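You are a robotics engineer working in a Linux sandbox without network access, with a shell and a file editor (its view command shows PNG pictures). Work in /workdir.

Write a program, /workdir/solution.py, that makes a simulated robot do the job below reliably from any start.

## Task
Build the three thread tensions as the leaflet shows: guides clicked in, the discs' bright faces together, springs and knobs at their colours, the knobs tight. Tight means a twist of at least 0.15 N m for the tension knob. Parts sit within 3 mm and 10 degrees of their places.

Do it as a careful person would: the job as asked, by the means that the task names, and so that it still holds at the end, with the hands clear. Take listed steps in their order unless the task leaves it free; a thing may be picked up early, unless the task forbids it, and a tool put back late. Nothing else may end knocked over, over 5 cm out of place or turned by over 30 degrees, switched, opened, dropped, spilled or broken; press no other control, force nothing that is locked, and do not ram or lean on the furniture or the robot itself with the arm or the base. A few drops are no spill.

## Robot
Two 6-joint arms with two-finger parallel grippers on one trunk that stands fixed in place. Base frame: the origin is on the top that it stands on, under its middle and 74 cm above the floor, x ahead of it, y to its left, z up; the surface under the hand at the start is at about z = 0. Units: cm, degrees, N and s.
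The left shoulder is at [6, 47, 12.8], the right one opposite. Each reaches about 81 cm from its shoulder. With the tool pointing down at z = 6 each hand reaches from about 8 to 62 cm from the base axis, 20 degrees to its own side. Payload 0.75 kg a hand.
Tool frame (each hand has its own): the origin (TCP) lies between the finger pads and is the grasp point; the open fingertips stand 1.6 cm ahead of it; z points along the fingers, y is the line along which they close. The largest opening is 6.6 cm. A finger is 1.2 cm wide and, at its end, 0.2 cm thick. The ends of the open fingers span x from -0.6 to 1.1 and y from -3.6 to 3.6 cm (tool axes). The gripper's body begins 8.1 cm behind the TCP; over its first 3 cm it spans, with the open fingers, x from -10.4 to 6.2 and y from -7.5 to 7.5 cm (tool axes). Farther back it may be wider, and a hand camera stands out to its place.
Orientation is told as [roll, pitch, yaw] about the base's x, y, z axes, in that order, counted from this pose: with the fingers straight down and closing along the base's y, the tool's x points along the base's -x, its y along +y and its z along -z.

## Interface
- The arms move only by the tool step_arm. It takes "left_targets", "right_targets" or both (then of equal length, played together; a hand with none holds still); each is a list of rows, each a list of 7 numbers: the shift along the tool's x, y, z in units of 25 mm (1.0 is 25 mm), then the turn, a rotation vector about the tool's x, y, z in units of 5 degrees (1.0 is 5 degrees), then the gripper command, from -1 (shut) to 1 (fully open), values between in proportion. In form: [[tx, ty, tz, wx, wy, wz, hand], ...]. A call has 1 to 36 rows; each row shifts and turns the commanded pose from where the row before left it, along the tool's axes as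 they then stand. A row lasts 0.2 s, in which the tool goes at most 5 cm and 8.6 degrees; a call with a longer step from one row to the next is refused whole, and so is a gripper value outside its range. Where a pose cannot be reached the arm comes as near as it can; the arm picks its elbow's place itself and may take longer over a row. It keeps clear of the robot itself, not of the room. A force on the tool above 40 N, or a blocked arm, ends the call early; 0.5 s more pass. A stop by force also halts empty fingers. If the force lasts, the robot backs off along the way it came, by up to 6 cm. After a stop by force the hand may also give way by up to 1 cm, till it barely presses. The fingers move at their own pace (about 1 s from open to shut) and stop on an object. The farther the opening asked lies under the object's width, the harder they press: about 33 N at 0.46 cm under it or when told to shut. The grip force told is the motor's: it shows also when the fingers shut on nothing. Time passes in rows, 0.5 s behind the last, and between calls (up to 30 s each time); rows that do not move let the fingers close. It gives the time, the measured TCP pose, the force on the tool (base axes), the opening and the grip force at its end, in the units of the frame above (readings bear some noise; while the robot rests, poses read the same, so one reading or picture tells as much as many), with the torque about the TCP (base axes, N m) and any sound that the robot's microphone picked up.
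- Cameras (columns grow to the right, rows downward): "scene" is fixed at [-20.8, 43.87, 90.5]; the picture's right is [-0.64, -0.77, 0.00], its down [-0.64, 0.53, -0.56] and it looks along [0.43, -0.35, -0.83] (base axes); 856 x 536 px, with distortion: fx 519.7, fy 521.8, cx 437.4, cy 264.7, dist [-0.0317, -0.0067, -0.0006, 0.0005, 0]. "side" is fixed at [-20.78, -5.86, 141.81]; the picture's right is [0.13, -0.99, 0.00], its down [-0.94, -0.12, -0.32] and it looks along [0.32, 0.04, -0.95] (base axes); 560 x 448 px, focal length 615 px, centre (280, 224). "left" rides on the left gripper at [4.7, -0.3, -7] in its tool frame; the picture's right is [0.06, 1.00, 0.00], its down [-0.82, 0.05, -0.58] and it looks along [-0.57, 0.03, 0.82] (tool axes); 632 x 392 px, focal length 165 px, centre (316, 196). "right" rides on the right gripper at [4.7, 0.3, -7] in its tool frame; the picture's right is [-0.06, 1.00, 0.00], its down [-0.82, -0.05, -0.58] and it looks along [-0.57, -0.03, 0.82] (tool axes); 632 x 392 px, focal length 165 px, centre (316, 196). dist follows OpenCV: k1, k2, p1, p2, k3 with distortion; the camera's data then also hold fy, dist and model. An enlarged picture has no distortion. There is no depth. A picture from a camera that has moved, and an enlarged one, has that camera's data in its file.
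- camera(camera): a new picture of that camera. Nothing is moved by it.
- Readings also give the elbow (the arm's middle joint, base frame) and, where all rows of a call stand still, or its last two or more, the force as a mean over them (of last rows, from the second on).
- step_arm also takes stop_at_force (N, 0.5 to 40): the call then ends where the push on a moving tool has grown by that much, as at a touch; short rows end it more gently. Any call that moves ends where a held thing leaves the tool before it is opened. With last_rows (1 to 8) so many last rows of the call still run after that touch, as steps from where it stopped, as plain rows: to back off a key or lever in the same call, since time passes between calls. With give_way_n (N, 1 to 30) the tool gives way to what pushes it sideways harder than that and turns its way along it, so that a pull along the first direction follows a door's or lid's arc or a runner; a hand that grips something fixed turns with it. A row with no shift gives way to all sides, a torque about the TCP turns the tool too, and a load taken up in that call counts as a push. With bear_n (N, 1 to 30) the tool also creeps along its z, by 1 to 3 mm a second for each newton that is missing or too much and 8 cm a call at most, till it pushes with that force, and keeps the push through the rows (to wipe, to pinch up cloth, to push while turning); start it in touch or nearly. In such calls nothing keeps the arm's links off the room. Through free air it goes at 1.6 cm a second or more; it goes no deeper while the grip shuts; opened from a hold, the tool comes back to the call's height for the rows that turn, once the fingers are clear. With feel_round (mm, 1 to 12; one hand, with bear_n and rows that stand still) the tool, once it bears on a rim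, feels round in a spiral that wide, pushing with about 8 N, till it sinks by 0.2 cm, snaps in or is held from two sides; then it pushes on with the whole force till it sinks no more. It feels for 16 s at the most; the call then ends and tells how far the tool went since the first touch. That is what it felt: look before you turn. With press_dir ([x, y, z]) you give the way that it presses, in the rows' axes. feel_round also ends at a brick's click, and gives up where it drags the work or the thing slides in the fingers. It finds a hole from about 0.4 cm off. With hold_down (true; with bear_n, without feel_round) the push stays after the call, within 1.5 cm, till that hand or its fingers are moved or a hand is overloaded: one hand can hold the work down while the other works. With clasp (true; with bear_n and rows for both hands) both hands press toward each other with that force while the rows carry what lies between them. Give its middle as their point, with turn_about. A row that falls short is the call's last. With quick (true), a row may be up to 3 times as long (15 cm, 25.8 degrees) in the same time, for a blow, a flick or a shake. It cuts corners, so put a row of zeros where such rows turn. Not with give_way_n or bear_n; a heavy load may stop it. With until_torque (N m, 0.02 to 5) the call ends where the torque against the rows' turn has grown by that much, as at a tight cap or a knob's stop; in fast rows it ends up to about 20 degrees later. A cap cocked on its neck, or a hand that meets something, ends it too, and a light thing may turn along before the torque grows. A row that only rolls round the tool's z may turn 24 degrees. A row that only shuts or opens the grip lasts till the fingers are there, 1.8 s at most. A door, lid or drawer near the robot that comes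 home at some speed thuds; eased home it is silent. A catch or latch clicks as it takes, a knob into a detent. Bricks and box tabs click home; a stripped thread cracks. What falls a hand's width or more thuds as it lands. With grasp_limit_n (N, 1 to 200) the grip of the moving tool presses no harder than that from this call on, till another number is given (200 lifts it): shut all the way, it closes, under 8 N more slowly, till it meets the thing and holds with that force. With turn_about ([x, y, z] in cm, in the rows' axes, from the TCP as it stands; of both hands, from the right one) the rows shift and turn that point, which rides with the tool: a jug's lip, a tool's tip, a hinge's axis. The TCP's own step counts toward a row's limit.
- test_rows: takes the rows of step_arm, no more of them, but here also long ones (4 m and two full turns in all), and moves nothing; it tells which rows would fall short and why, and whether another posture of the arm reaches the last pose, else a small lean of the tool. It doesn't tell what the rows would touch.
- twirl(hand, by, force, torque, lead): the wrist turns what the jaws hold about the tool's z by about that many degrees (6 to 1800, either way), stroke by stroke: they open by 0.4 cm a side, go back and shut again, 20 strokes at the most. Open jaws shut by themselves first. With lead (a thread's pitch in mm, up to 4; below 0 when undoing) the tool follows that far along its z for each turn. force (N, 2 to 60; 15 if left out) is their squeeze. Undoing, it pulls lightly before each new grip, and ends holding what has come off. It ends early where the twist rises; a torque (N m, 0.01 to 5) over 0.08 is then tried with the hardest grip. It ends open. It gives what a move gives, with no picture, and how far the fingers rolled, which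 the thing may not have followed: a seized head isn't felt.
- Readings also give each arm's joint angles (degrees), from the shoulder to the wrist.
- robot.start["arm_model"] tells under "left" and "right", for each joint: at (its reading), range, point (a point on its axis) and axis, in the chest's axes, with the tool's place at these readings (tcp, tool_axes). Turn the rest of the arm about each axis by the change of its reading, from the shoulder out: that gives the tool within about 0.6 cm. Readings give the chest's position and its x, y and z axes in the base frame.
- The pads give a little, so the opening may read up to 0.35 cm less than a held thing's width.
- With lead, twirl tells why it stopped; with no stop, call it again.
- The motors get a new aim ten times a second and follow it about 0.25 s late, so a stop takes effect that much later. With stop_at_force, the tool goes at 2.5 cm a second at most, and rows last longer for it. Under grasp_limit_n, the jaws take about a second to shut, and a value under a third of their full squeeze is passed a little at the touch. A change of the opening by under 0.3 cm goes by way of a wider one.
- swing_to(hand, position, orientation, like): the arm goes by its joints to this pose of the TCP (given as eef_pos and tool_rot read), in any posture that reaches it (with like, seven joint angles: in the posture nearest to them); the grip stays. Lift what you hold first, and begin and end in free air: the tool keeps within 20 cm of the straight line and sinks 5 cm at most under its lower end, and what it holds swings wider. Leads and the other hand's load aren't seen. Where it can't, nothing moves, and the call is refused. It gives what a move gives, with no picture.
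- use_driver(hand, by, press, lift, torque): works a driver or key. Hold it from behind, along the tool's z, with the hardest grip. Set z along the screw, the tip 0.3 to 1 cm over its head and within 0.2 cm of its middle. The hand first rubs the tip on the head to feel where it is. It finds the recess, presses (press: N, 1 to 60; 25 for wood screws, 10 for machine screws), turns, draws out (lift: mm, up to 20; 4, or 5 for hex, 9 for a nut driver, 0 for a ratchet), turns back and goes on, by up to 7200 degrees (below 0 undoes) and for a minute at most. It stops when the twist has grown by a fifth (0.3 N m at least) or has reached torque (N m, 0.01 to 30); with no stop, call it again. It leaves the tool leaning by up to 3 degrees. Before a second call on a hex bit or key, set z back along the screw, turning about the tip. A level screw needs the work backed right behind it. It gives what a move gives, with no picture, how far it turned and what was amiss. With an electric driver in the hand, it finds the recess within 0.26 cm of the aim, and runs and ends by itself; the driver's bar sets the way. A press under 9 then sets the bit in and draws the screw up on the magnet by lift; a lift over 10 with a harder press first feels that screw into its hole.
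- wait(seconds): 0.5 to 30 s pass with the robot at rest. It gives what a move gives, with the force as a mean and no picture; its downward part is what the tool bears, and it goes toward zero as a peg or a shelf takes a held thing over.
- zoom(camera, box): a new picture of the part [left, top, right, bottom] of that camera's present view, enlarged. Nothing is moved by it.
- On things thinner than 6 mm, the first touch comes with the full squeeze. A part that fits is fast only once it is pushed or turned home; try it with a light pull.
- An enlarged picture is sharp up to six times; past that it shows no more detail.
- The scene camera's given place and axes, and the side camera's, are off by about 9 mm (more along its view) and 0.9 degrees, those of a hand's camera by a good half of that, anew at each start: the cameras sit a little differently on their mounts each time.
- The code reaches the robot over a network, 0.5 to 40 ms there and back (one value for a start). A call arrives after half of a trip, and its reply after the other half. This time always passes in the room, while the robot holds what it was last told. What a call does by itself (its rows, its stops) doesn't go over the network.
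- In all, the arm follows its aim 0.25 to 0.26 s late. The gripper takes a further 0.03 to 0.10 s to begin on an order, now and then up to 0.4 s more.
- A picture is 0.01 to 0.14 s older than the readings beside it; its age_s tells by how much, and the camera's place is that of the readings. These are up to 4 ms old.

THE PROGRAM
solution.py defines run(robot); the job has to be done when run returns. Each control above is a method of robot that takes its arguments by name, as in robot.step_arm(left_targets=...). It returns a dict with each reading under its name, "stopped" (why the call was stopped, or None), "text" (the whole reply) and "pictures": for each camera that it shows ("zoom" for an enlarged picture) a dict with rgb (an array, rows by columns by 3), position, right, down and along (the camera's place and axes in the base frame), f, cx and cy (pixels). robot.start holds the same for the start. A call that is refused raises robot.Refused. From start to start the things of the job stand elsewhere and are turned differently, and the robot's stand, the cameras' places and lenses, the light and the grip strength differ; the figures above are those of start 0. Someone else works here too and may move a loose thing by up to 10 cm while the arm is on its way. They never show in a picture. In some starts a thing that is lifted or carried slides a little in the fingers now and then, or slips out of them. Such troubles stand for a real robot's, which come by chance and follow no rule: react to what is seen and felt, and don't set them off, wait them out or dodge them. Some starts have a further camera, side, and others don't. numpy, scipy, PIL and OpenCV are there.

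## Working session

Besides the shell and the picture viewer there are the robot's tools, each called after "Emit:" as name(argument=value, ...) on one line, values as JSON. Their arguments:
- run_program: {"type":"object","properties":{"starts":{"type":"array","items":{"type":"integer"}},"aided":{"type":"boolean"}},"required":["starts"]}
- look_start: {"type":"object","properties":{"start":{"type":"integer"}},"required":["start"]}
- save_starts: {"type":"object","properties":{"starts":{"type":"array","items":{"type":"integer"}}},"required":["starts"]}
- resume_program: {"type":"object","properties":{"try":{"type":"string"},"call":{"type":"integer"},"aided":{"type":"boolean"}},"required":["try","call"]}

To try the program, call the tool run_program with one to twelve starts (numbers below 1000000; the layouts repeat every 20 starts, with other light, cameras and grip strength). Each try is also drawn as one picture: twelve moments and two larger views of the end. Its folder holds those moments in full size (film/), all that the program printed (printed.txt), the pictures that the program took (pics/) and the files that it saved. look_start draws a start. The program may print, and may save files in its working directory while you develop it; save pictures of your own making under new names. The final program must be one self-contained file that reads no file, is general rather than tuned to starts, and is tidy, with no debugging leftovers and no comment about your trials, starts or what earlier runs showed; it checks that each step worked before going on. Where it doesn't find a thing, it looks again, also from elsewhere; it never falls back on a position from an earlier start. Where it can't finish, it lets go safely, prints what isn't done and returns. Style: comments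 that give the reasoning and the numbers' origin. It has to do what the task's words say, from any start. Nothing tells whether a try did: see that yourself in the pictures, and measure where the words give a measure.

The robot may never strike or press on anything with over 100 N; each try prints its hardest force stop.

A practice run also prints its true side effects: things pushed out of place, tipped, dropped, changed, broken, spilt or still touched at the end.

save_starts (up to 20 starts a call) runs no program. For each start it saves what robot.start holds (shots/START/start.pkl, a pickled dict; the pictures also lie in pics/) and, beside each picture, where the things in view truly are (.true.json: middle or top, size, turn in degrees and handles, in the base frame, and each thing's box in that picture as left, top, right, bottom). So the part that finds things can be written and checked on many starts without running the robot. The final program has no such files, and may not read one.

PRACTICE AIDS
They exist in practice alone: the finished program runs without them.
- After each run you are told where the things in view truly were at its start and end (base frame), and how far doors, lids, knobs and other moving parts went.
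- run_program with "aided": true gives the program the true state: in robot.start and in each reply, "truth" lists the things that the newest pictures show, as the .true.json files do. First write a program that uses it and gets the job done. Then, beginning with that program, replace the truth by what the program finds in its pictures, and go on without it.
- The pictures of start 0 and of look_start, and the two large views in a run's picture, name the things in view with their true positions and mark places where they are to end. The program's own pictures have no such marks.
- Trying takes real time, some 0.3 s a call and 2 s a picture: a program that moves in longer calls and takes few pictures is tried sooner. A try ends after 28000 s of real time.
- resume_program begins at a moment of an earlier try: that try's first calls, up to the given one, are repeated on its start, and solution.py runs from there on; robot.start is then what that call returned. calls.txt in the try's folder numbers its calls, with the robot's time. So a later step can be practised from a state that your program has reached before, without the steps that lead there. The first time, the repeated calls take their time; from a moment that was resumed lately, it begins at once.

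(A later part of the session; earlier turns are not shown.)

View /workdir/view/m1.jpg

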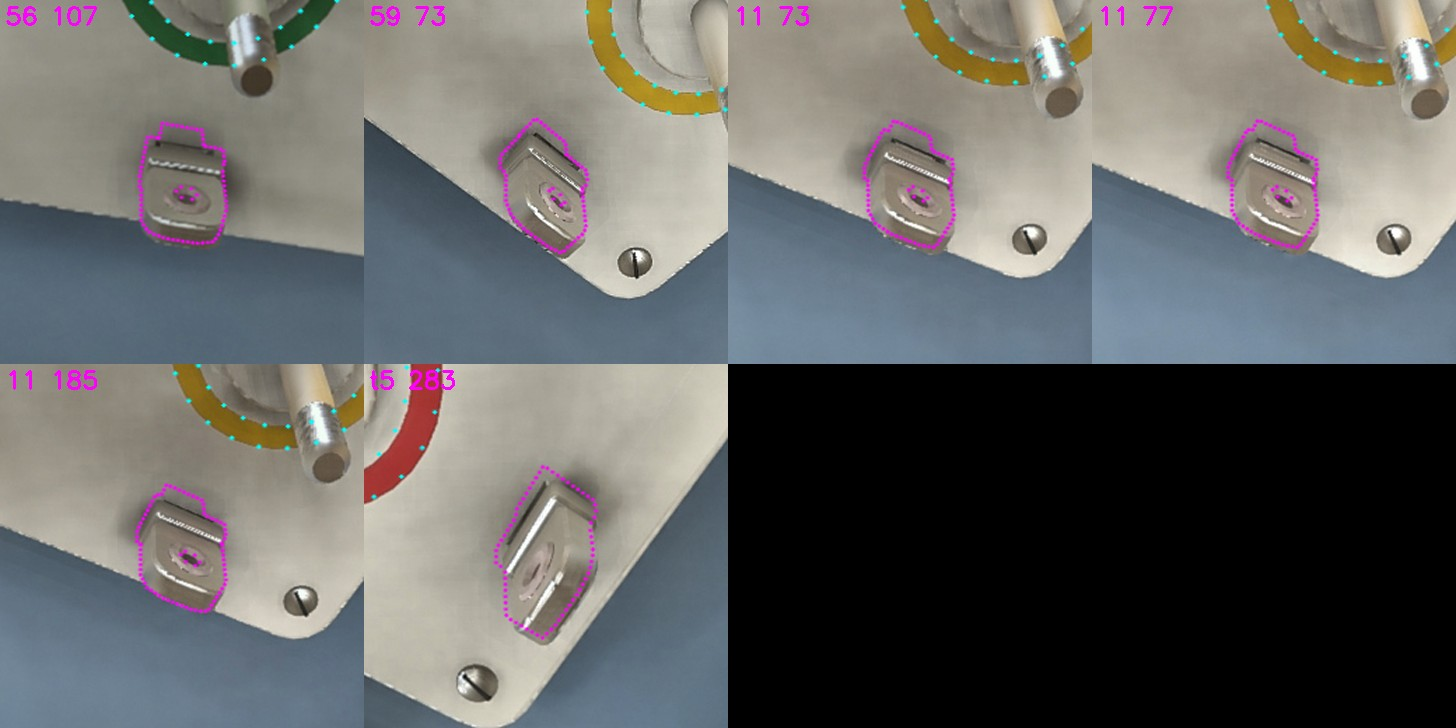

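```bash
cd /workdir; ls; ls runs | tail -30; wc -l dev/src/*; cat dev/build.sh; cat dev/hook.py; cat dev/pg.py
```

```text
__pycache__
dev
pics
runs
shots
solution.py
start0
view
011_start7
012_start1
012_start11
012_start12
012_start15
012_start3
012_start9
013_start11
013_start33
013_start40
013_start42
013_start44
013_start45
013_start46
013_start49
013_start56
013_start58
013_start59
013_start63
014_start45
014_start5
015_start45
016_start45
017_start56
018_start11
018_start25
018_start45
018_start5
018_start56
018_start58
   52 dev/src/00_head.py
   86 dev/src/10_geom.py
  288 dev/src/20_view.py
   66 dev/src/35_room.py
  279 dev/src/37_parts.py
  329 dev/src/40_arm.py
  197 dev/src/50_plan.py
  391 dev/src/60_skills.py
  138 dev/src/70_job.py
 1826 total
#!/bin/bash
# usage: build.sh [probe.py]
cd /workdir
cat dev/src/*.py ${1:+dev/$1} dev/hook.py > solution.py
python3 -m pyflakes solution.py 2>/dev/null | grep -v redefinition; python3 -m py_compile solution.py


# ---- development logging (not part of the final program)
import pickle as _pk, time as _tm, traceback as _tb
np.set_printoptions(precision=2,suppress=True,linewidth=200)
_LOG=[];_SET=[0];DEV_T=globals().get('DEV_T',2200);DEV_SETBACKS=globals().get('DEV_SETBACKS',10)
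U=np.array([1,1,1,DEG,DEG,DEG])
def _wrap(cls,name,after):
    old=getattr(cls,name)
    def new(self,*a,**k):
        pre=self.q.copy();r=old(self,*a,**k);after(self,r,pre,a,k);return r
    setattr(cls,name,new)
class _R:
    def __init__(s,r):s._r=r;s.start=r.start;s.Refused=r.Refused;s.n=0;s.t=0
    def __getattr__(s,name):
        f=getattr(s._r,name)
        def g(**k):
            if s.t>DEV_T or _SET[0]>DEV_SETBACKS:raise RuntimeError('dev cap')
            s.n+=1;r=f(**k);s.t=r.get('t',s.t)
            e=dict(kind='call',n=s.n,name=name,k=k,r={a:b for a,b in r.items() if a!='pictures'})
            for P in r.get('pictures',{}).values():
                e['P']={**P,'rgb':cv2.imencode('.jpg',np.ascontiguousarray(P['rgb'][...,::-1]),[1,97,cv2.IMWRITE_JPEG_SAMPLING_FACTOR,cv2.IMWRITE_JPEG_SAMPLING_FACTOR_444])[1].tobytes()}
            _LOG.append(e);s.last=e;return r
        return g
def _seen(self,v,pre,a,k):
    self.robot.last.update(camera=v.camera,tool=v.tool,opening=v.opening,side=self.side,q=self.q,located=getattr(v,'located',None),base=self.calibration.base);v.entry=self.robot.last
_wrap(Arm,'snap',_seen);_wrap(Arm,'look',_seen)
_wrap(Arm,'follow',lambda s,r,pre,a,k:s.robot.last.update(side=s.side,q0=pre,goal=a[0][-1],q=s.q,tool=s.tool,want=s.calibration.forward(a[0][-1])[0],learn=(a[1] if len(a)>1 else k.get('learn',True)),fx=s.friction.x.copy()))
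_run=run
_print=print
def run(robot):
    global ROBOT,print
    ROBOT=_R(robot);t0=_tm.time()
    _f=open('log.txt','w')
    def print(*a):
        _SET[0]+=str(a[0]).startswith('Trying');_print('[%d %.0fs]'%(ROBOT.n,ROBOT.t),*a,file=_f,flush=True)
    try:_run(ROBOT)
    except Exception:print(_tb.format_exc());_print(_tb.format_exc()[-700:])
    finally:
        for i in range(0,len(_LOG),500):_pk.dump(_LOG[i:i+500],open('log%02d.pkl'%(i//500),'wb'))
        _pk.dump(robot.start,open('start.pkl','wb'));print('real time %.0f cpu %.0f'%(_tm.time()-t0,_tm.process_time()))


_do=Job.do_step
Job.do_step=lambda self,kind,target:kind is GUIDE and _do(self,kind,target)
DEV_T=700;DEV_SETBACKS=5
```

```bash
cd /workdir; cat dev/src/00_head.py dev/src/10_geom.py dev/src/40_arm.py
```

```text
"""Builds the three thread tensions of the leaflet.

The order is the leaflet's: guides, discs bright face up, discs bright face down, spring
seats, springs, knobs.  The arms are read some degrees off and stick in their joints, so
nothing is done by the readings alone: each hand finds its own pose from the print on the
plate and the edges of the mat, measures every part before and after it grips it, and
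looks at the result before it goes on.

Units are cm and radians.  Poses are 4x4 matrices in the board's frame: its origin lies on
the table under the middle post, x points to the leaflet, y to the yellow post and z up.
The sizes of the kit and of the fingers were measured in enlarged camera pictures.
"""
import contextlib
import copy
import itertools

import cv2
import numpy as np
from scipy.spatial.transform import Rotation

DEG = np.pi / 180
EX, EY, EZ = np.eye(3)

# ---------------------------------------------------------------------------- the kit
MAT_Z, MAT_X, MAT_Y = 1.3, (-7.8, 21.39), 30.6      # the blue mat: top, span, half width
RIM = 0.4                                           # bare wood round the mat
PLATE_Z, PLATE_X, PLATE_Y = 3.97, (-4.2, 5.3), 10.8
FOOT, FOOT_Z = 0.6, 2.6                             # the dark foot round the plate
LEAFLET_X = 21.5                                    # the leaflet stands right behind the mat
POST_Y = {"yellow": 7.0, "green": 0.0, "red": -7.0}
POST_TOP, BOSS_TOP, SLOT_X = 8.2, 4.3, 3.8
RING_RADII, LABEL_X, LABEL_HALF = (1.503, 1.884), (-3.487, -2.31), 2.984
COLUMNS = (16.0, 21.8, 27.6)                        # |y| of the places where parts are kept
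HOLDER_X, HOLDER_HALF, HOLDER_TOP = -4.2, 1.05, 2.34
PEGS = {"disc": [(x, y) for x in (-3.7, 2.8) for y in COLUMNS],
        "seat": [(9.3, y) for y in COLUMNS], "spring": [(9.3, -y) for y in COLUMNS]}
PEG_Z = 2.1                                         # the height at which a peg holds its part
RGB = {"red": (195, 68, 66), "green": (76, 142, 88), "yellow": (220, 195, 80),
       "white": (226, 224, 214), "mat": (100, 118, 133), "wood": (195, 163, 112)}

# ---------------------------------------------------------------------------- the hand
TIP_Z = 1.6                     # the fingers end this far ahead of the TCP
TIP_X = (-0.2, 0.82)            # their ends span this much of the tool's x
TIP_THICK = 0.15
FLARE = (0.14, 0.175, 0.49)     # per cm from its end a finger grows to -x, +x and outward
FULL_OPENING = 6.6


class Setback(Exception):
    """A step did not work out; the hand is safe and the step may be tried anew."""


# ============================================================================ geometry
def unit(v):
    return v / (np.linalg.norm(v, axis=-1, keepdims=True) + 1e-12)


def turn(rotvec):
    return cv2.Rodrigues(np.asarray(rotvec, float))[0]


def rotvec_of(R):
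    return Rotation.from_matrix(R).as_rotvec()


def angle_between(a, b):
    return np.arccos(np.clip(unit(a) @ unit(b), -1, 1))


def angle_about(axis, a, b):
    """The signed angle from a to b, seen along a unit axis."""
    return np.arctan2(np.linalg.det([axis, a, b]), a @ b - (a @ axis) * (b @ axis))


def wrapped(angle):
    return (angle + np.pi) % (2 * np.pi) - np.pi


def swing(a, b):
    """The shortest rotation that takes direction a to direction b."""
    axis = np.cross(a, b)
    if np.linalg.norm(axis) < 1e-9:
        axis = np.cross(a, EX if abs(unit(a)[0]) < 0.9 else EY)
    return turn(unit(axis) * angle_between(a, b))


def heading(angle):
    return np.stack([np.cos(angle), np.sin(angle), np.zeros_like(angle, float)], -1)


def pose(R=np.eye(3), p=(0, 0, 0)):
    T = np.eye(4)
    T[:3, :3], T[:3, 3] = R, p
    return T


def inverse(T):
    return pose(T[:3, :3].T, -T[:3, :3].T @ T[:3, 3])


def placed(T, points):
    return np.asarray(points, float) @ T[:3, :3].T + T[:3, 3]


def shifted(T, shift):
    return pose(T[:3, :3], T[:3, 3] + shift)


def raised(T, height):
    return pose(T[:3, :3], T[:3, 3] + height * EZ)


def nudged(T, step):
    """T shifted by step[:3] and turned by step[3:] about its own origin."""
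    return pose(turn(step[3:]) @ T[:3, :3], T[:3, 3] + step[:3])


def gap(A, B):
    """The step with nudged(A, step) == B."""
    return np.r_[B[:3, 3] - A[:3, 3], rotvec_of(B[:3, :3] @ A[:3, :3].T)]


def lever(r):
    """Maps a step about one origin to the same motion about an origin r further on."""
    L = np.eye(6)
    L[:3, 3:] = np.cross(np.eye(3), r).T
    return L


def both(R):
    """Turns the shift and the rotation of a step into other axes."""
    return np.kron(np.eye(2), R)


def circle(radius, z, count=48):
    return radius * heading(np.arange(count) * 2 * np.pi / count) + z * EZ


# ============================================================================ the arms
JOINTS = [0, 1, 3, 4, 5, 6]                 # the third of the seven readings is no joint
TOOL_DOWN = np.diag([-1.0, 1.0, -1.0])      # the orientation that reads as [0, 0, 0]


class Chain:
    """The arm's geometry as robot.start tells it, in the base frame."""

    def __init__(self, start, side):
        model = start["arm_model"][side]
        chest = pose(np.array(start["chest axes"]).T, start["chest position"])
        self.zero = np.radians(model["at"])[JOINTS]
        self.limits = np.radians(model["range"])[JOINTS]
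        self.points = placed(chest, model["point"])[JOINTS]
        self.axes = unit(np.array(model["axis"])[JOINTS] @ chest[:3, :3].T)
        axes = Rotation.from_matrix(np.array(model["tool_axes"]).T).as_matrix()
        self.tool = chest @ pose(axes, model["tcp"])

    def rolled(self, q):
        """The last joint's angle about the tool's z; the two arms count it opposite ways."""
        return q[5] * np.sign(self.axes[5] @ self.tool[:3, 2])

    def forward(self, q):
        """The tool's pose and its Jacobian."""
        R, p, axes, points = np.eye(3), np.zeros(3), np.empty((6, 3)), np.empty((6, 3))
        for j in range(6):
            axes[j], points[j] = R @ self.axes[j], R @ self.points[j] + p
            R = R @ turn(self.axes[j] * (q[j] - self.zero[j]))
            p = points[j] - R @ self.points[j]
        T = pose(R, p) @ self.tool
        return T, np.vstack([np.cross(axes, T[:3, 3] - points).T, axes.T])

    def backward(self, T):
        """The joint angles for a pose, with the elbow up and the wrist bent down, or None."""
        motion, axes = T @ inverse(self.tool), self.axes
        shoulder, elbow, wrist = self.points[[1, 2, 4]]
        upper, fore, span = elbow - shoulder, wrist - elbow, placed(motion, wrist) - shoulder
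        lengths = np.linalg.norm([upper, fore], axis=1)
        bend = (span @ span - lengths @ lengths) / (2 * lengths.prod())
        if abs(bend) > 1:
            return None
        waist = angle_about(axes[0], upper + fore, span)
        bend = np.arccos(bend) - angle_about(axes[2], upper, fore)
        lift = angle_about(axes[1], upper + turn(bend * axes[2]) @ fore,
                           turn(-waist * axes[0]) @ span)
        # What is left of the rotation is the wrist's: a roll, a pitch and a roll.
        pitch = angle_about(axes[4], axes[3], axes[5])
        frame = np.c_[axes[3], axes[4], np.cross(axes[3], axes[4])]
        rest = ((turn(waist * axes[0]) @ turn((lift + bend) * axes[1]) @ frame).T
                @ motion[:3, :3] @ turn(pitch * axes[4]) @ frame)
        turns = Rotation.from_matrix(rest).as_euler("XYX") - (0, pitch, 0)
        return wrapped(self.zero + np.r_[waist, lift, bend, turns])


def solve_joints(forward, goal, q):
    """The joint angles next to q that give this pose, or None."""
    for _ in range(30):
        T, J = forward(q)
        step = np.linalg.solve(J.T @ J + 1e-6 * np.eye(6), J.T @ gap(T, goal))
        q = q + step * min(1, 0.5 / (abs(step).max() + 1e-12))
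        if abs(step).max() < 1e-4:
            return q if abs(gap(T, goal)).max() < 0.05 else None
    return None


class Calibration:
    """A Kalman filter for what lies between the joint readings and the true poses.

    Its state: an offset and a sag for each joint, the base's pose in the board's frame, the
    camera's pose on the tool, and a small rest that holds only near the last picture.
    """
    REST = np.r_[[0.05] * 3, [0.12 * DEG] * 3]      # what offsets and sag leave unexplained

    def __init__(self, chain, mount):
        self.chain, self.mount, self.base = chain, mount, np.eye(4)
        self.offset, self.sag, self.rest = np.zeros((3, 6))
        # The spreads are those that the robot's description gives.
        self.P = np.diag(np.r_[np.array([1, 1, 1, 2.5, 1.5, 3]) * DEG, [0.5 * DEG] * 6,
                               2, 2, 0.2, 0.15 * DEG, 0.15 * DEG, 5 * DEG,
                               [0.4] * 3, [0.5 * DEG] * 3, self.REST] ** 2)

    def forward(self, q):
        """The true pose of the tool and its Jacobian."""
        T, J = self.chain.forward(q + self.offset + self.sag * self.load(q))
        return nudged(self.base @ T, self.rest), both(self.base[:3, :3]) @ J

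    def load(self, q):
        """The lever of the hand's weight on each joint, in half metres."""
        return self.chain.forward(q)[1][2] / 50

    def travel(self, distance):
        keep = np.exp(-distance / 10)
        self.rest = self.rest * keep
        self.P[24:] *= keep
        self.P[:, 24:] *= keep
        self.P[24:, 24:] += (1 - keep ** 2) * np.diag(self.REST ** 2)

    def correct(self, view, H, marks, least):
        before, doubt = view.camera, H @ self.P @ H.T
        information = locate_camera(view, marks, doubt, least)
        if information is None:
            return False
        x = self.P @ H.T @ np.linalg.solve(doubt, gap(before, view.camera))
        gain = np.linalg.solve(np.eye(6) + information @ doubt, information)
        self.P = self.P - self.P @ H.T @ (gain + gain.T) / 2 @ H @ self.P
        self.offset, self.sag = self.offset + x[:6], self.sag + x[6:12]
        self.base, self.mount = nudged(self.base, x[12:18]), nudged(self.mount, x[18:24])
        self.rest = self.rest + x[24:]
        return True

    def see_fingers(self, view):
        """Corrects the camera's mount from a view whose frame is the tool's."""
        return self.correct(view, np.eye(30)[18:24], finger_marks, 36)

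    def see_board(self, view, q):
        """Corrects everything from a view taken at the joint readings q."""
        tool, J = self.forward(q)
        to_eye = lever(view.eye - tool[:3, 3])
        H = np.hstack([to_eye @ J, to_eye @ J * self.load(q), lever(view.eye - self.base[:3, 3]),
                       both(tool[:3, :3]), to_eye])
        if not self.correct(view, H, board_marks, 30):
            return False
        # The filter is linear; the rest takes up what that misses after a large correction.
        view.tool = view.camera @ inverse(self.mount)
        self.rest = self.rest + gap(self.forward(q)[0], view.tool)
        return True


class Friction:
    """Learns how far each joint stays from its command.

    A joint ends at command + bias + droop * load - play * (its direction of travel).
    """
    PLAY = np.array([0.32, 0.75, 0.47, 0.3, 0.15, 0.55]) * DEG      # from slow ramps up and down
    JITTER = np.array([0.08, 0.14, 0.17, 0.15, 0.22, 0.2]) * DEG    # scatter of a single move

    def __init__(self):
        self.x = np.c_[np.zeros((6, 2)), self.PLAY]
        self.P = np.array([np.diag([1.5 * DEG, 2 * DEG, 0.2 * play]) ** 2 for play in self.PLAY])

    def lag(self, load, way):
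        return (self.x * np.c_[np.ones(6), load, -way]).sum(1)

    def unsettle(self, spread):
        self.P[:, 0, 0] += spread ** 2

    def learn(self, load, way, miss, travel):
        self.unsettle(0.03 * DEG + 0.01 * travel)
        h = np.c_[np.ones(6), load, -way]
        Ph = np.einsum("jab,jb->ja", self.P, h)
        gain = Ph / ((Ph * h).sum(1) + self.JITTER ** 2)[:, None]
        self.x += gain * np.clip(miss, -1.5 * DEG, 1.5 * DEG)[:, None]
        self.P -= gain[:, :, None] * Ph[:, None, :]


class Arm:
    """One arm with its hand and camera, moved by true poses in the board's frame."""

    def __init__(self, robot, side):
        self.robot, self.side = robot, side
        self.chain, self.friction = Chain(robot.start, side), Friction()
        self.picture, self.balance = robot.start["pictures"][side], np.ones(3)
        self.q = self.chain.zero
        self.calibration = Calibration(self.chain, None)
        self.take(robot.start)
        self.command, self.adrift, self.grip = self.read, True, FULL_OPENING
        self.told_mount = inverse(self.read) @ camera_pose(self.picture)
        self.calibration.mount = self.told_mount

    def take(self, reply):
        """Takes over the readings of a reply."""
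        self.reply, self.opening = reply, reply[self.side + "_opening"]
        R = Rotation.from_euler("xyz", reply[self.side + "_tool_rot"], degrees=True).as_matrix()
        self.note(pose(R @ TOOL_DOWN, reply[self.side + "_eef_pos"]),
                  np.radians(reply[self.side + "_joint angles"])[JOINTS])

    def note(self, read, near):
        # The pose is told more finely than the joint angles, so these are reckoned from it.
        q = solve_joints(self.chain.forward, read, near)
        q = near if q is None else q
        self.calibration.travel(0.3 + 25 * abs(q - self.q).max())
        self.read, self.q = read, q

    @property
    def tool(self):
        return self.calibration.forward(self.q)[0]

    @property
    def shoulder(self):
        return placed(self.calibration.base, self.chain.points[1])

    # ------------------------------------------------------------------ looking
    def snap(self, at=None, zoom=1):
        """A picture, enlarged round the point `at` if asked, with the poses as believed."""
        if zoom == 1:
            picture = self.robot.camera(camera=self.side)["pictures"][self.side]
        else:
            whole = self.view_of(self.picture)
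            size = np.round(whole.size / zoom)
            corner = np.round(np.clip(whole.pixels(at) - size / 2, 0, whole.size - size))
            box = [int(v) for v in np.r_[corner, corner + size]]
            picture = self.robot.zoom(camera=self.side, box=box)["pictures"]["zoom"]
        self.note(camera_pose(picture) @ inverse(self.told_mount), self.q)
        return self.view_of(picture)

    def view_of(self, picture):
        tool = self.tool
        return View(picture, self.balance, tool @ self.calibration.mount, tool, self.opening)

    def look(self, at=None, zoom=1):
        """As snap; whatever the picture shows of the board corrects the poses."""
        view = self.snap(at, zoom)
        view.located = self.calibration.see_board(view, self.q)
        return view

    def look_at_fingers(self):
        view = self.snap(placed(self.tool, (0.3, 0, 1)), 3.5)
        view.camera, view.tool = self.calibration.mount, np.eye(4)
        return self.calibration.see_fingers(view)

    # ------------------------------------------------------------------ moving
    def joints_for(self, goal):
        """Joint readings that give a true pose, to a fraction of a degree, or None."""
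        q = self.chain.backward(inverse(self.calibration.base) @ goal)
        # A stretched elbow or a straight wrist would turn small moves into large ones.
        if q is None or q[2] < 27 * DEG or q[4] < 20 * DEG or abs(q[3]) > 95 * DEG:
            return None
        q = q - self.calibration.offset - self.calibration.sag * self.calibration.load(q)
        room = np.minimum(q - self.chain.limits[:, 0], self.chain.limits[:, 1] - q)
        return q if room.min() > 5 * DEG else None

    def foot_room(self, q, opening):
        """The room of the fingertips and of the gripper's body from the arm's own foot.

        The robot stops short where one of them is used up; test_rows gave the distances.
        """
        points = [[(0, y * opening / 2, z) for y in (-1, 0, 1)] for z in (0, -8)]
        tips, body = placed(self.chain.forward(q)[0], points) - self.chain.points[1] * (1, 1, 0)
        return np.array([np.hypot(*tips.T[:2]).min() - 12.3,
                         np.linalg.norm(body - 2.5 * EZ, axis=1).min() - 16.8])

    def play(self, rows, **options):
        """Plays rows of steps in the tool's axes; tells whether all of them ran."""
        rows = np.c_[np.array(rows) / np.repeat([2.5, 5 * DEG], 3),
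                     np.full(len(rows), 2 * self.grip / FULL_OPENING - 1)].round(7).tolist()
        for first in range(0, len(rows), 36):
            targets = {self.side + "_targets": rows[first:first + 36]}
            self.take(self.robot.step_arm(**targets, **options))
            if self.reply["stopped"] or "bear_n" in options or "out of reach" in self.reply["text"]:
                self.adrift = True          # the robot has moved the command by itself
                break
        return not self.reply["stopped"]

    def anchor(self):
        """Gives the command as a whole pose, so that it is known again."""
        lag = self.friction.lag(self.calibration.load(self.q), np.zeros(6))
        self.command, self.adrift = self.chain.forward(self.q - lag)[0], False
        angles = Rotation.from_matrix(self.command[:3, :3] @ TOOL_DOWN).as_euler("xyz", True)
        try:
            self.take(self.robot.swing_to(hand=self.side, position=self.command[:3, 3].tolist(),
                                          orientation=angles.tolist(),
                                          like=self.reply[self.side + "_joint angles"]))
        except self.robot.Refused:
            self.command = self.read

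    def follow(self, path, learn=True, **options):
        """Leads the joints through a list of readings, commanding beyond their friction."""
        if self.adrift:
            self.anchor()
        start, last, commands, rows = self.q, self.q, [], []
        for q in path:
            load, way = self.calibration.load(q), np.clip((q - last) / (0.1 * DEG), -1, 1)
            commands.append(q - self.friction.lag(load, way))
            last = q
        # A joint left at the edge of its play creeps on, so the last row takes the pull off.
        for q in commands + [commands[-1], last - self.friction.lag(load, 0.3 * way)]:
            step = gap(self.command, self.chain.forward(q)[0])
            parts = int(max(np.linalg.norm(step[:3]) / 4.9, np.linalg.norm(step[3:]) / 0.148)) + 1
            for _ in range(parts):      # a row may go 5 cm and 8.6 degrees
                rows.append(both(self.command[:3, :3].T) @ step / parts)
                self.command = nudged(self.command, step / parts)
        if not self.play(rows, **options):
            if options:
                return False
            raise Setback(f"the {self.side} arm was stopped: {self.reply['stopped']}")
        if learn and not self.adrift:
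            self.friction.learn(load, way, self.q - last, abs(last - start)[:5].max())
        return True

    def go(self, *goals, pace=2.0, learn=True, **options):
        """Goes in straight lines, `pace` cm a row, slowing toward the end.

        In touch with something, a miss tells nothing of the friction: learn must be off.
        """
        path, q, here = [], self.q, self.tool
        for goal in goals:
            step = gap(here, goal)
            rows = int(max(np.linalg.norm(step[:3]) / pace, np.linalg.norm(step[3:]) / 0.14)) + 1
            shares = np.arange(1, rows + 1) / rows
            if goal is goals[-1] and np.linalg.norm(step[:3]) > 0.6 * rows:
                shares = np.r_[shares[:-1], 1 - 0.25 / rows, 1]
            for share in shares:
                q = solve_joints(self.calibration.forward, nudged(here, share * step), q)
                if q is None:
                    raise Setback("the way leads out of the arm's reach")
                path.append(q)
            here = goal
        return self.follow(path, learn, **options)

    def settle(self, goal, tolerance):
        """Goes to a pose again and again till it is met sideways; a move scatters by 1 mm."""
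        for _ in range(10):
            self.go(goal, pace=1.0)
            miss = gap(self.tool, goal)
            if np.hypot(*miss[:2]) < tolerance and abs(miss[2]) < 0.12:
                return
            tolerance *= 1.05

    def roll(self, angle):
        """Turns the wrist alone; such a row may go 24 degrees."""
        count = int(abs(angle) / (23 * DEG)) + 1
        self.command = self.command @ pose(turn(angle * EZ))
        self.play([np.r_[0, 0, 0, 0, 0, angle / count]] * count)

    def set_grip(self, opening, **options):
        self.grip = float(np.clip(opening, 0, FULL_OPENING))
        self.play([np.zeros(6)], **options)
```

```bash
cd /workdir; cat dev/src/50_plan.py
```

```text
# ============================================================================ planning
PAD = np.array([0.28, 0, TIP_Z - 0.45])     # where on the pads a part is held
SPARE = 1.3                                 # the open fingers are this much wider than the part
HOVER = 3.0                                 # a part is looked at from this far above its grip


def leaflet_steps():
    """(kind, its pose when built in, the post's colour) in the leaflet's order."""
    steps = [(GUIDE, pose(turn(np.pi / 2 * EZ), (SLOT_X, y, 4.5)), post)
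             for post, y in POST_Y.items()]
    floor = BOSS_TOP
    for layer in (BRIGHT_DISC, DARK_DISC, SEAT, SPRINGS, KNOBS):
        for post, y in POST_Y.items():
            kind = layer[post] if isinstance(layer, dict) else layer
            steps.append((kind, pose(p=(0, y, floor + kind.half)), post))
        floor += 2 * kind.half
    return steps


class Bench:
    """What is known to stand on the table, and what is left to do."""

    def __init__(self):
        self.fixtures = [(0, y, radius, top) for y in POST_Y.values()
                         for radius, top in ((0.35, POST_TOP), (1.1, BOSS_TOP))]
        self.robot, self.loose, self.built, self.steps = [], [], [], leaflet_steps()
        self.fast = False           # whether the part of the present step has clicked or is tight
        self.lost_at = {}           # by name, where a part was last before it went missing
        self.mirages = []           # where a close look has shown a supposed part to be none

    def pillars(self, but=None):
        pegs = [(x, y, 0.6, PEG_Z + 0.6) for spots in PEGS.values() for x, y in spots
                if but is None or apart(but.place, (x, y, 0)) > 0.5]
        parts = [row for part in self.loose + self.built if part is not but for row in part.pillars()]
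        return np.array([*self.robot, *self.fixtures, *pegs, *parts])

    def take_in(self, view):
        """Replaces what was known of the middle of a view by what the view shows."""
        built = [row for part in self.built for row in part.pillars()]
        wanted = [kind for kind in KINDS if any(kind.name == step[0].name for step in self.steps)]
        seen = [part for part in parts_in(view, wanted, [*self.robot, *self.fixtures, *built])
                if part.place[0] < LEAFLET_X and view.shows(part.place, 20)
                and (part.likeness > 0.75 or apart(part.place, self.mirages) > 1.5)
                # The plate's print looks like many things; only a lost part can be there.
                and (not part.on_plate or part.kind.name in self.lost_at)]
        for part in self.loose:
            in_view = view.shows(part.place, 45) and not view.behind_fingers(part.place, 0.6)
            if not in_view and apart(part.place, [other.place for other in seen]) > 1:
                seen.append(part)
        self.loose = seen

    def free_spots(self, arms):
        """Level spots with room for the fingers, those that both arms reach best first."""
        spots = level_grid(24, 1, 0).reshape(-1, 3)
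        x, y, radius, top = self.pillars().T
        room = np.hypot(spots[:, :1] - x, spots[:, 1:2] - y) - radius - np.where(top > 10, 8, 3.5)
        spots = spots[(room.min(1) > 0) & (abs(beside_blocks(spots)).min(1) > 3)
                      & (ground(spots) <= MAT_Z) & (spots[:, 0] < LEAFLET_X - 9)]
        reach = np.max([apart(spots, arm.shoulder) for arm in arms], 0)
        chosen = []
        for spot in spots[np.argsort(reach)]:
            if len(chosen) < 12 and apart(spot, chosen) > 6:
                chosen.append(spot)
        return chosen


def holds(kind):
    """The poses in the tool's frame in which a part can be held: from above, leaning, sideways."""
    handle = 0.65 * EZ if kind is GUIDE else np.zeros(3)        # a guide's head, over its collar
    for side in (0, 90) if kind is GUIDE else (0,):
        for lean in range(-180, 180, 10):
            R = turn(lean * DEG * EY) @ TOOL_DOWN @ turn(side * DEG * EZ)
            yield pose(R, PAD - R @ handle)


def width(kind, hold):
    return 0.5 if kind is GUIDE and abs(hold[1, 1]) > 0.7 else 2 * kind.radius


def stances(arm, kind, poses, hold, pillars, rise):
    """The ways to have the hand round a part at one of these poses, best first.

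    Each is (cost, the part's pose, the tool's pose).  The hand must be able to come down
    from `rise` above.  It keeps its tips off the ground, but they must reach round the part.
    """
    tools = np.array(poses) @ inverse(hold)
    level = (tools[:, 2, 2] < -np.cos(62 * DEG)) & (abs(tools[:, 2, 1]) < 0.3)
    if not level.any():
        return []
    poses, tools = np.array(poses)[level], tools[level]
    hand = [np.concatenate(lists) for lists in zip(hand_points(width(kind, hold) + SPARE),
                                                   hand_points(width(kind, hold) + 0.4))]
    lifts = np.zeros(len(tools))
    for _ in range(3):
        lift = np.maximum(0, -clearance(tools, hand, pillars[:1])[0])
        tools[:, 2, 3] += lift
        lifts += lift
    surfaces, things = clearance(tools, hand, pillars)
    bite = (([(x, 0, TIP_Z) for x in TIP_X] - PAD) @ -tools[:, 2, :3].T).max(0) - lifts
    found = []
    for i in np.flatnonzero((bite > 0.12) & (surfaces > -0.02) & (things > -0.15)):
        q, low = arm.joints_for(raised(tools[i], rise)), arm.joints_for(tools[i])
        if q is not None and low is not None:
            lean = np.arccos(min(1, -tools[i, 2, 2]))
            cost = ((lean / (30 * DEG)) ** 2 + 2 * lifts[i] + 3 * abs(tools[i, 2, 1])
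                    + 4 * np.exp(-things[i] / 0.3) + 2 * np.exp(-(q[2] / DEG - 27) / 10)
                    + 5 * np.exp(-arm.foot_room(low, width(kind, hold) + SPARE)).sum()
                    + 0.02 * q[5] ** 2 + 0.1 * abs(q[5] - arm.q[5]))
            found.append((cost, poses[i], tools[i]))
    return sorted(found, key=lambda stance: stance[0])


def entry_height(kind, target):
    """How far above its place a part is when it meets the mouth of its slot or its post."""
    return (PLATE_Z if kind is GUIDE else POST_TOP) + kind.half - target[2, 3]


def build_stances(arm, bench, kind, hold, target):
    """The ways to build in a part that is held so."""
    # A guide is pressed in by its broad faces, and a knob is turned by an upright wrist.
    if (-hold[2, 2] < np.cos((12 if kind.name == "knob" else 47) * DEG)
            or (kind is GUIDE and width(kind, hold) > 1)):
        return []
    rise, pillars = entry_height(kind, target) + 1.5, bench.pillars()
    if kind.name == "knob" and arm.joints_for(raised(target @ pose(TOOL_DOWN), rise + 2)) is None:
        return []
    pillars = pillars[np.hypot(*(pillars[:, :2] - target[:2, 3]).T) > 0.1]      # not its own stack
    return stances(arm, kind, kind.alike(target), hold, pillars, rise)


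def rest_stances(arm, bench, kind, hold, spot, tilt):
    """The ways to set a held part down at a spot, tilted by this much about the closing line."""
    poses = []
    for yaw, sign in itertools.product(range(0, 360, 20), (1, -1) if tilt else (1,)):
        R = turn(yaw * DEG * EZ) @ turn(sign * tilt * DEG * hold[1, :3])
        poses.append(pose(R, spot + rest_height(kind, R, spot) * EZ))
    pillars = bench.pillars()
    found = stances(arm, kind, poses, hold, pillars, HOVER)
    if 60 < tilt < 120 and kind.name != "disc":
        # A part left lying must lie so that a slanting hand can take it and stand it up.
        slanting = [other for other in holds(kind) if -0.8 < other[2, 2] < -0.4
                    and found and rest_stances(arm, bench, kind, other, spot, 0)]
        found = (stance for stance in found if any(
            stances(arm, kind, kind.alike(stance[1]), other, pillars, HOVER) for other in slanting))
    return list(itertools.islice(found, 1))


def grips(arms, bench, part):
    """For each arm and hold the best grip on a loose part: (cost, arm, hold, tool's pose)."""
    found = []
    for arm, hold in itertools.product(arms, holds(part.kind)):
        best = stances(arm, part.kind, part.kind.alike(part.pose), hold, bench.pillars(part), HOVER)[:1]
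        found += [(cost, arm, hold, tool) for cost, _, tool in best]
    return sorted(found, key=lambda grip: grip[0])


def rest_tilts(kind, turn_over=False):
    """The tilts at which a part is set down, in the order of their use.

    A knob or a spring let go at up to 30 degrees rocks upright; a guide would fall.  A disc
    set on its rim, well past the vertical, falls onto its other face.
    """
    if turn_over:
        return 120, 105
    return {"guide": (0, 96), "disc": (0, 30)}.get(kind.name, (0, 15, 30, 90, 105))


def plan(arms, bench, part, kind, target):
    """How to take a part: the arm, its pose, and the tilts for setting it down, if need be.

    A part that no arm can build in as it lies is first stood where both arms reach it.
    """
    options = grips(arms, bench, part)
    ways = [(cost + stance[0], arm, tool) for cost, arm, hold, tool in options
            for stance in build_stances(arm, bench, kind, hold, target)[:1]]
    if ways and part.kind is kind:
        return *min(ways, key=lambda way: way[0])[1:], None
    spots = bench.free_spots(arms)
    for tilt, spot in itertools.product(rest_tilts(kind, part.kind is not kind), spots):
        ways = [(cost + stance[0], arm, tool) for cost, arm, hold, tool in options
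                for stance in rest_stances(arm, bench, kind, hold, spot, tilt)[:1]]
        if ways:
            return *min(ways, key=lambda way: way[0])[1:], tilt
    part.likeness = 0
    raise Setback(f"no hand can get at the {part.kind}")


def plan_to_finish(arms, bench, part, target):
    """How to take a part that is half way in: the arm, its pose, and the part's pose at the end."""
    ways = [(cost, arm, end, tool) for arm in arms for hold in holds(part.kind)
            for cost, end, tool in build_stances(arm, bench, part.kind, hold, target)[:1]]
    if not ways:
        raise Setback(f"no hand can get at the {part.kind}")
    _, arm, end, tool = min(ways, key=lambda way: way[0])
    return arm, shifted(tool, part.place - end[:3, 3]), end
```

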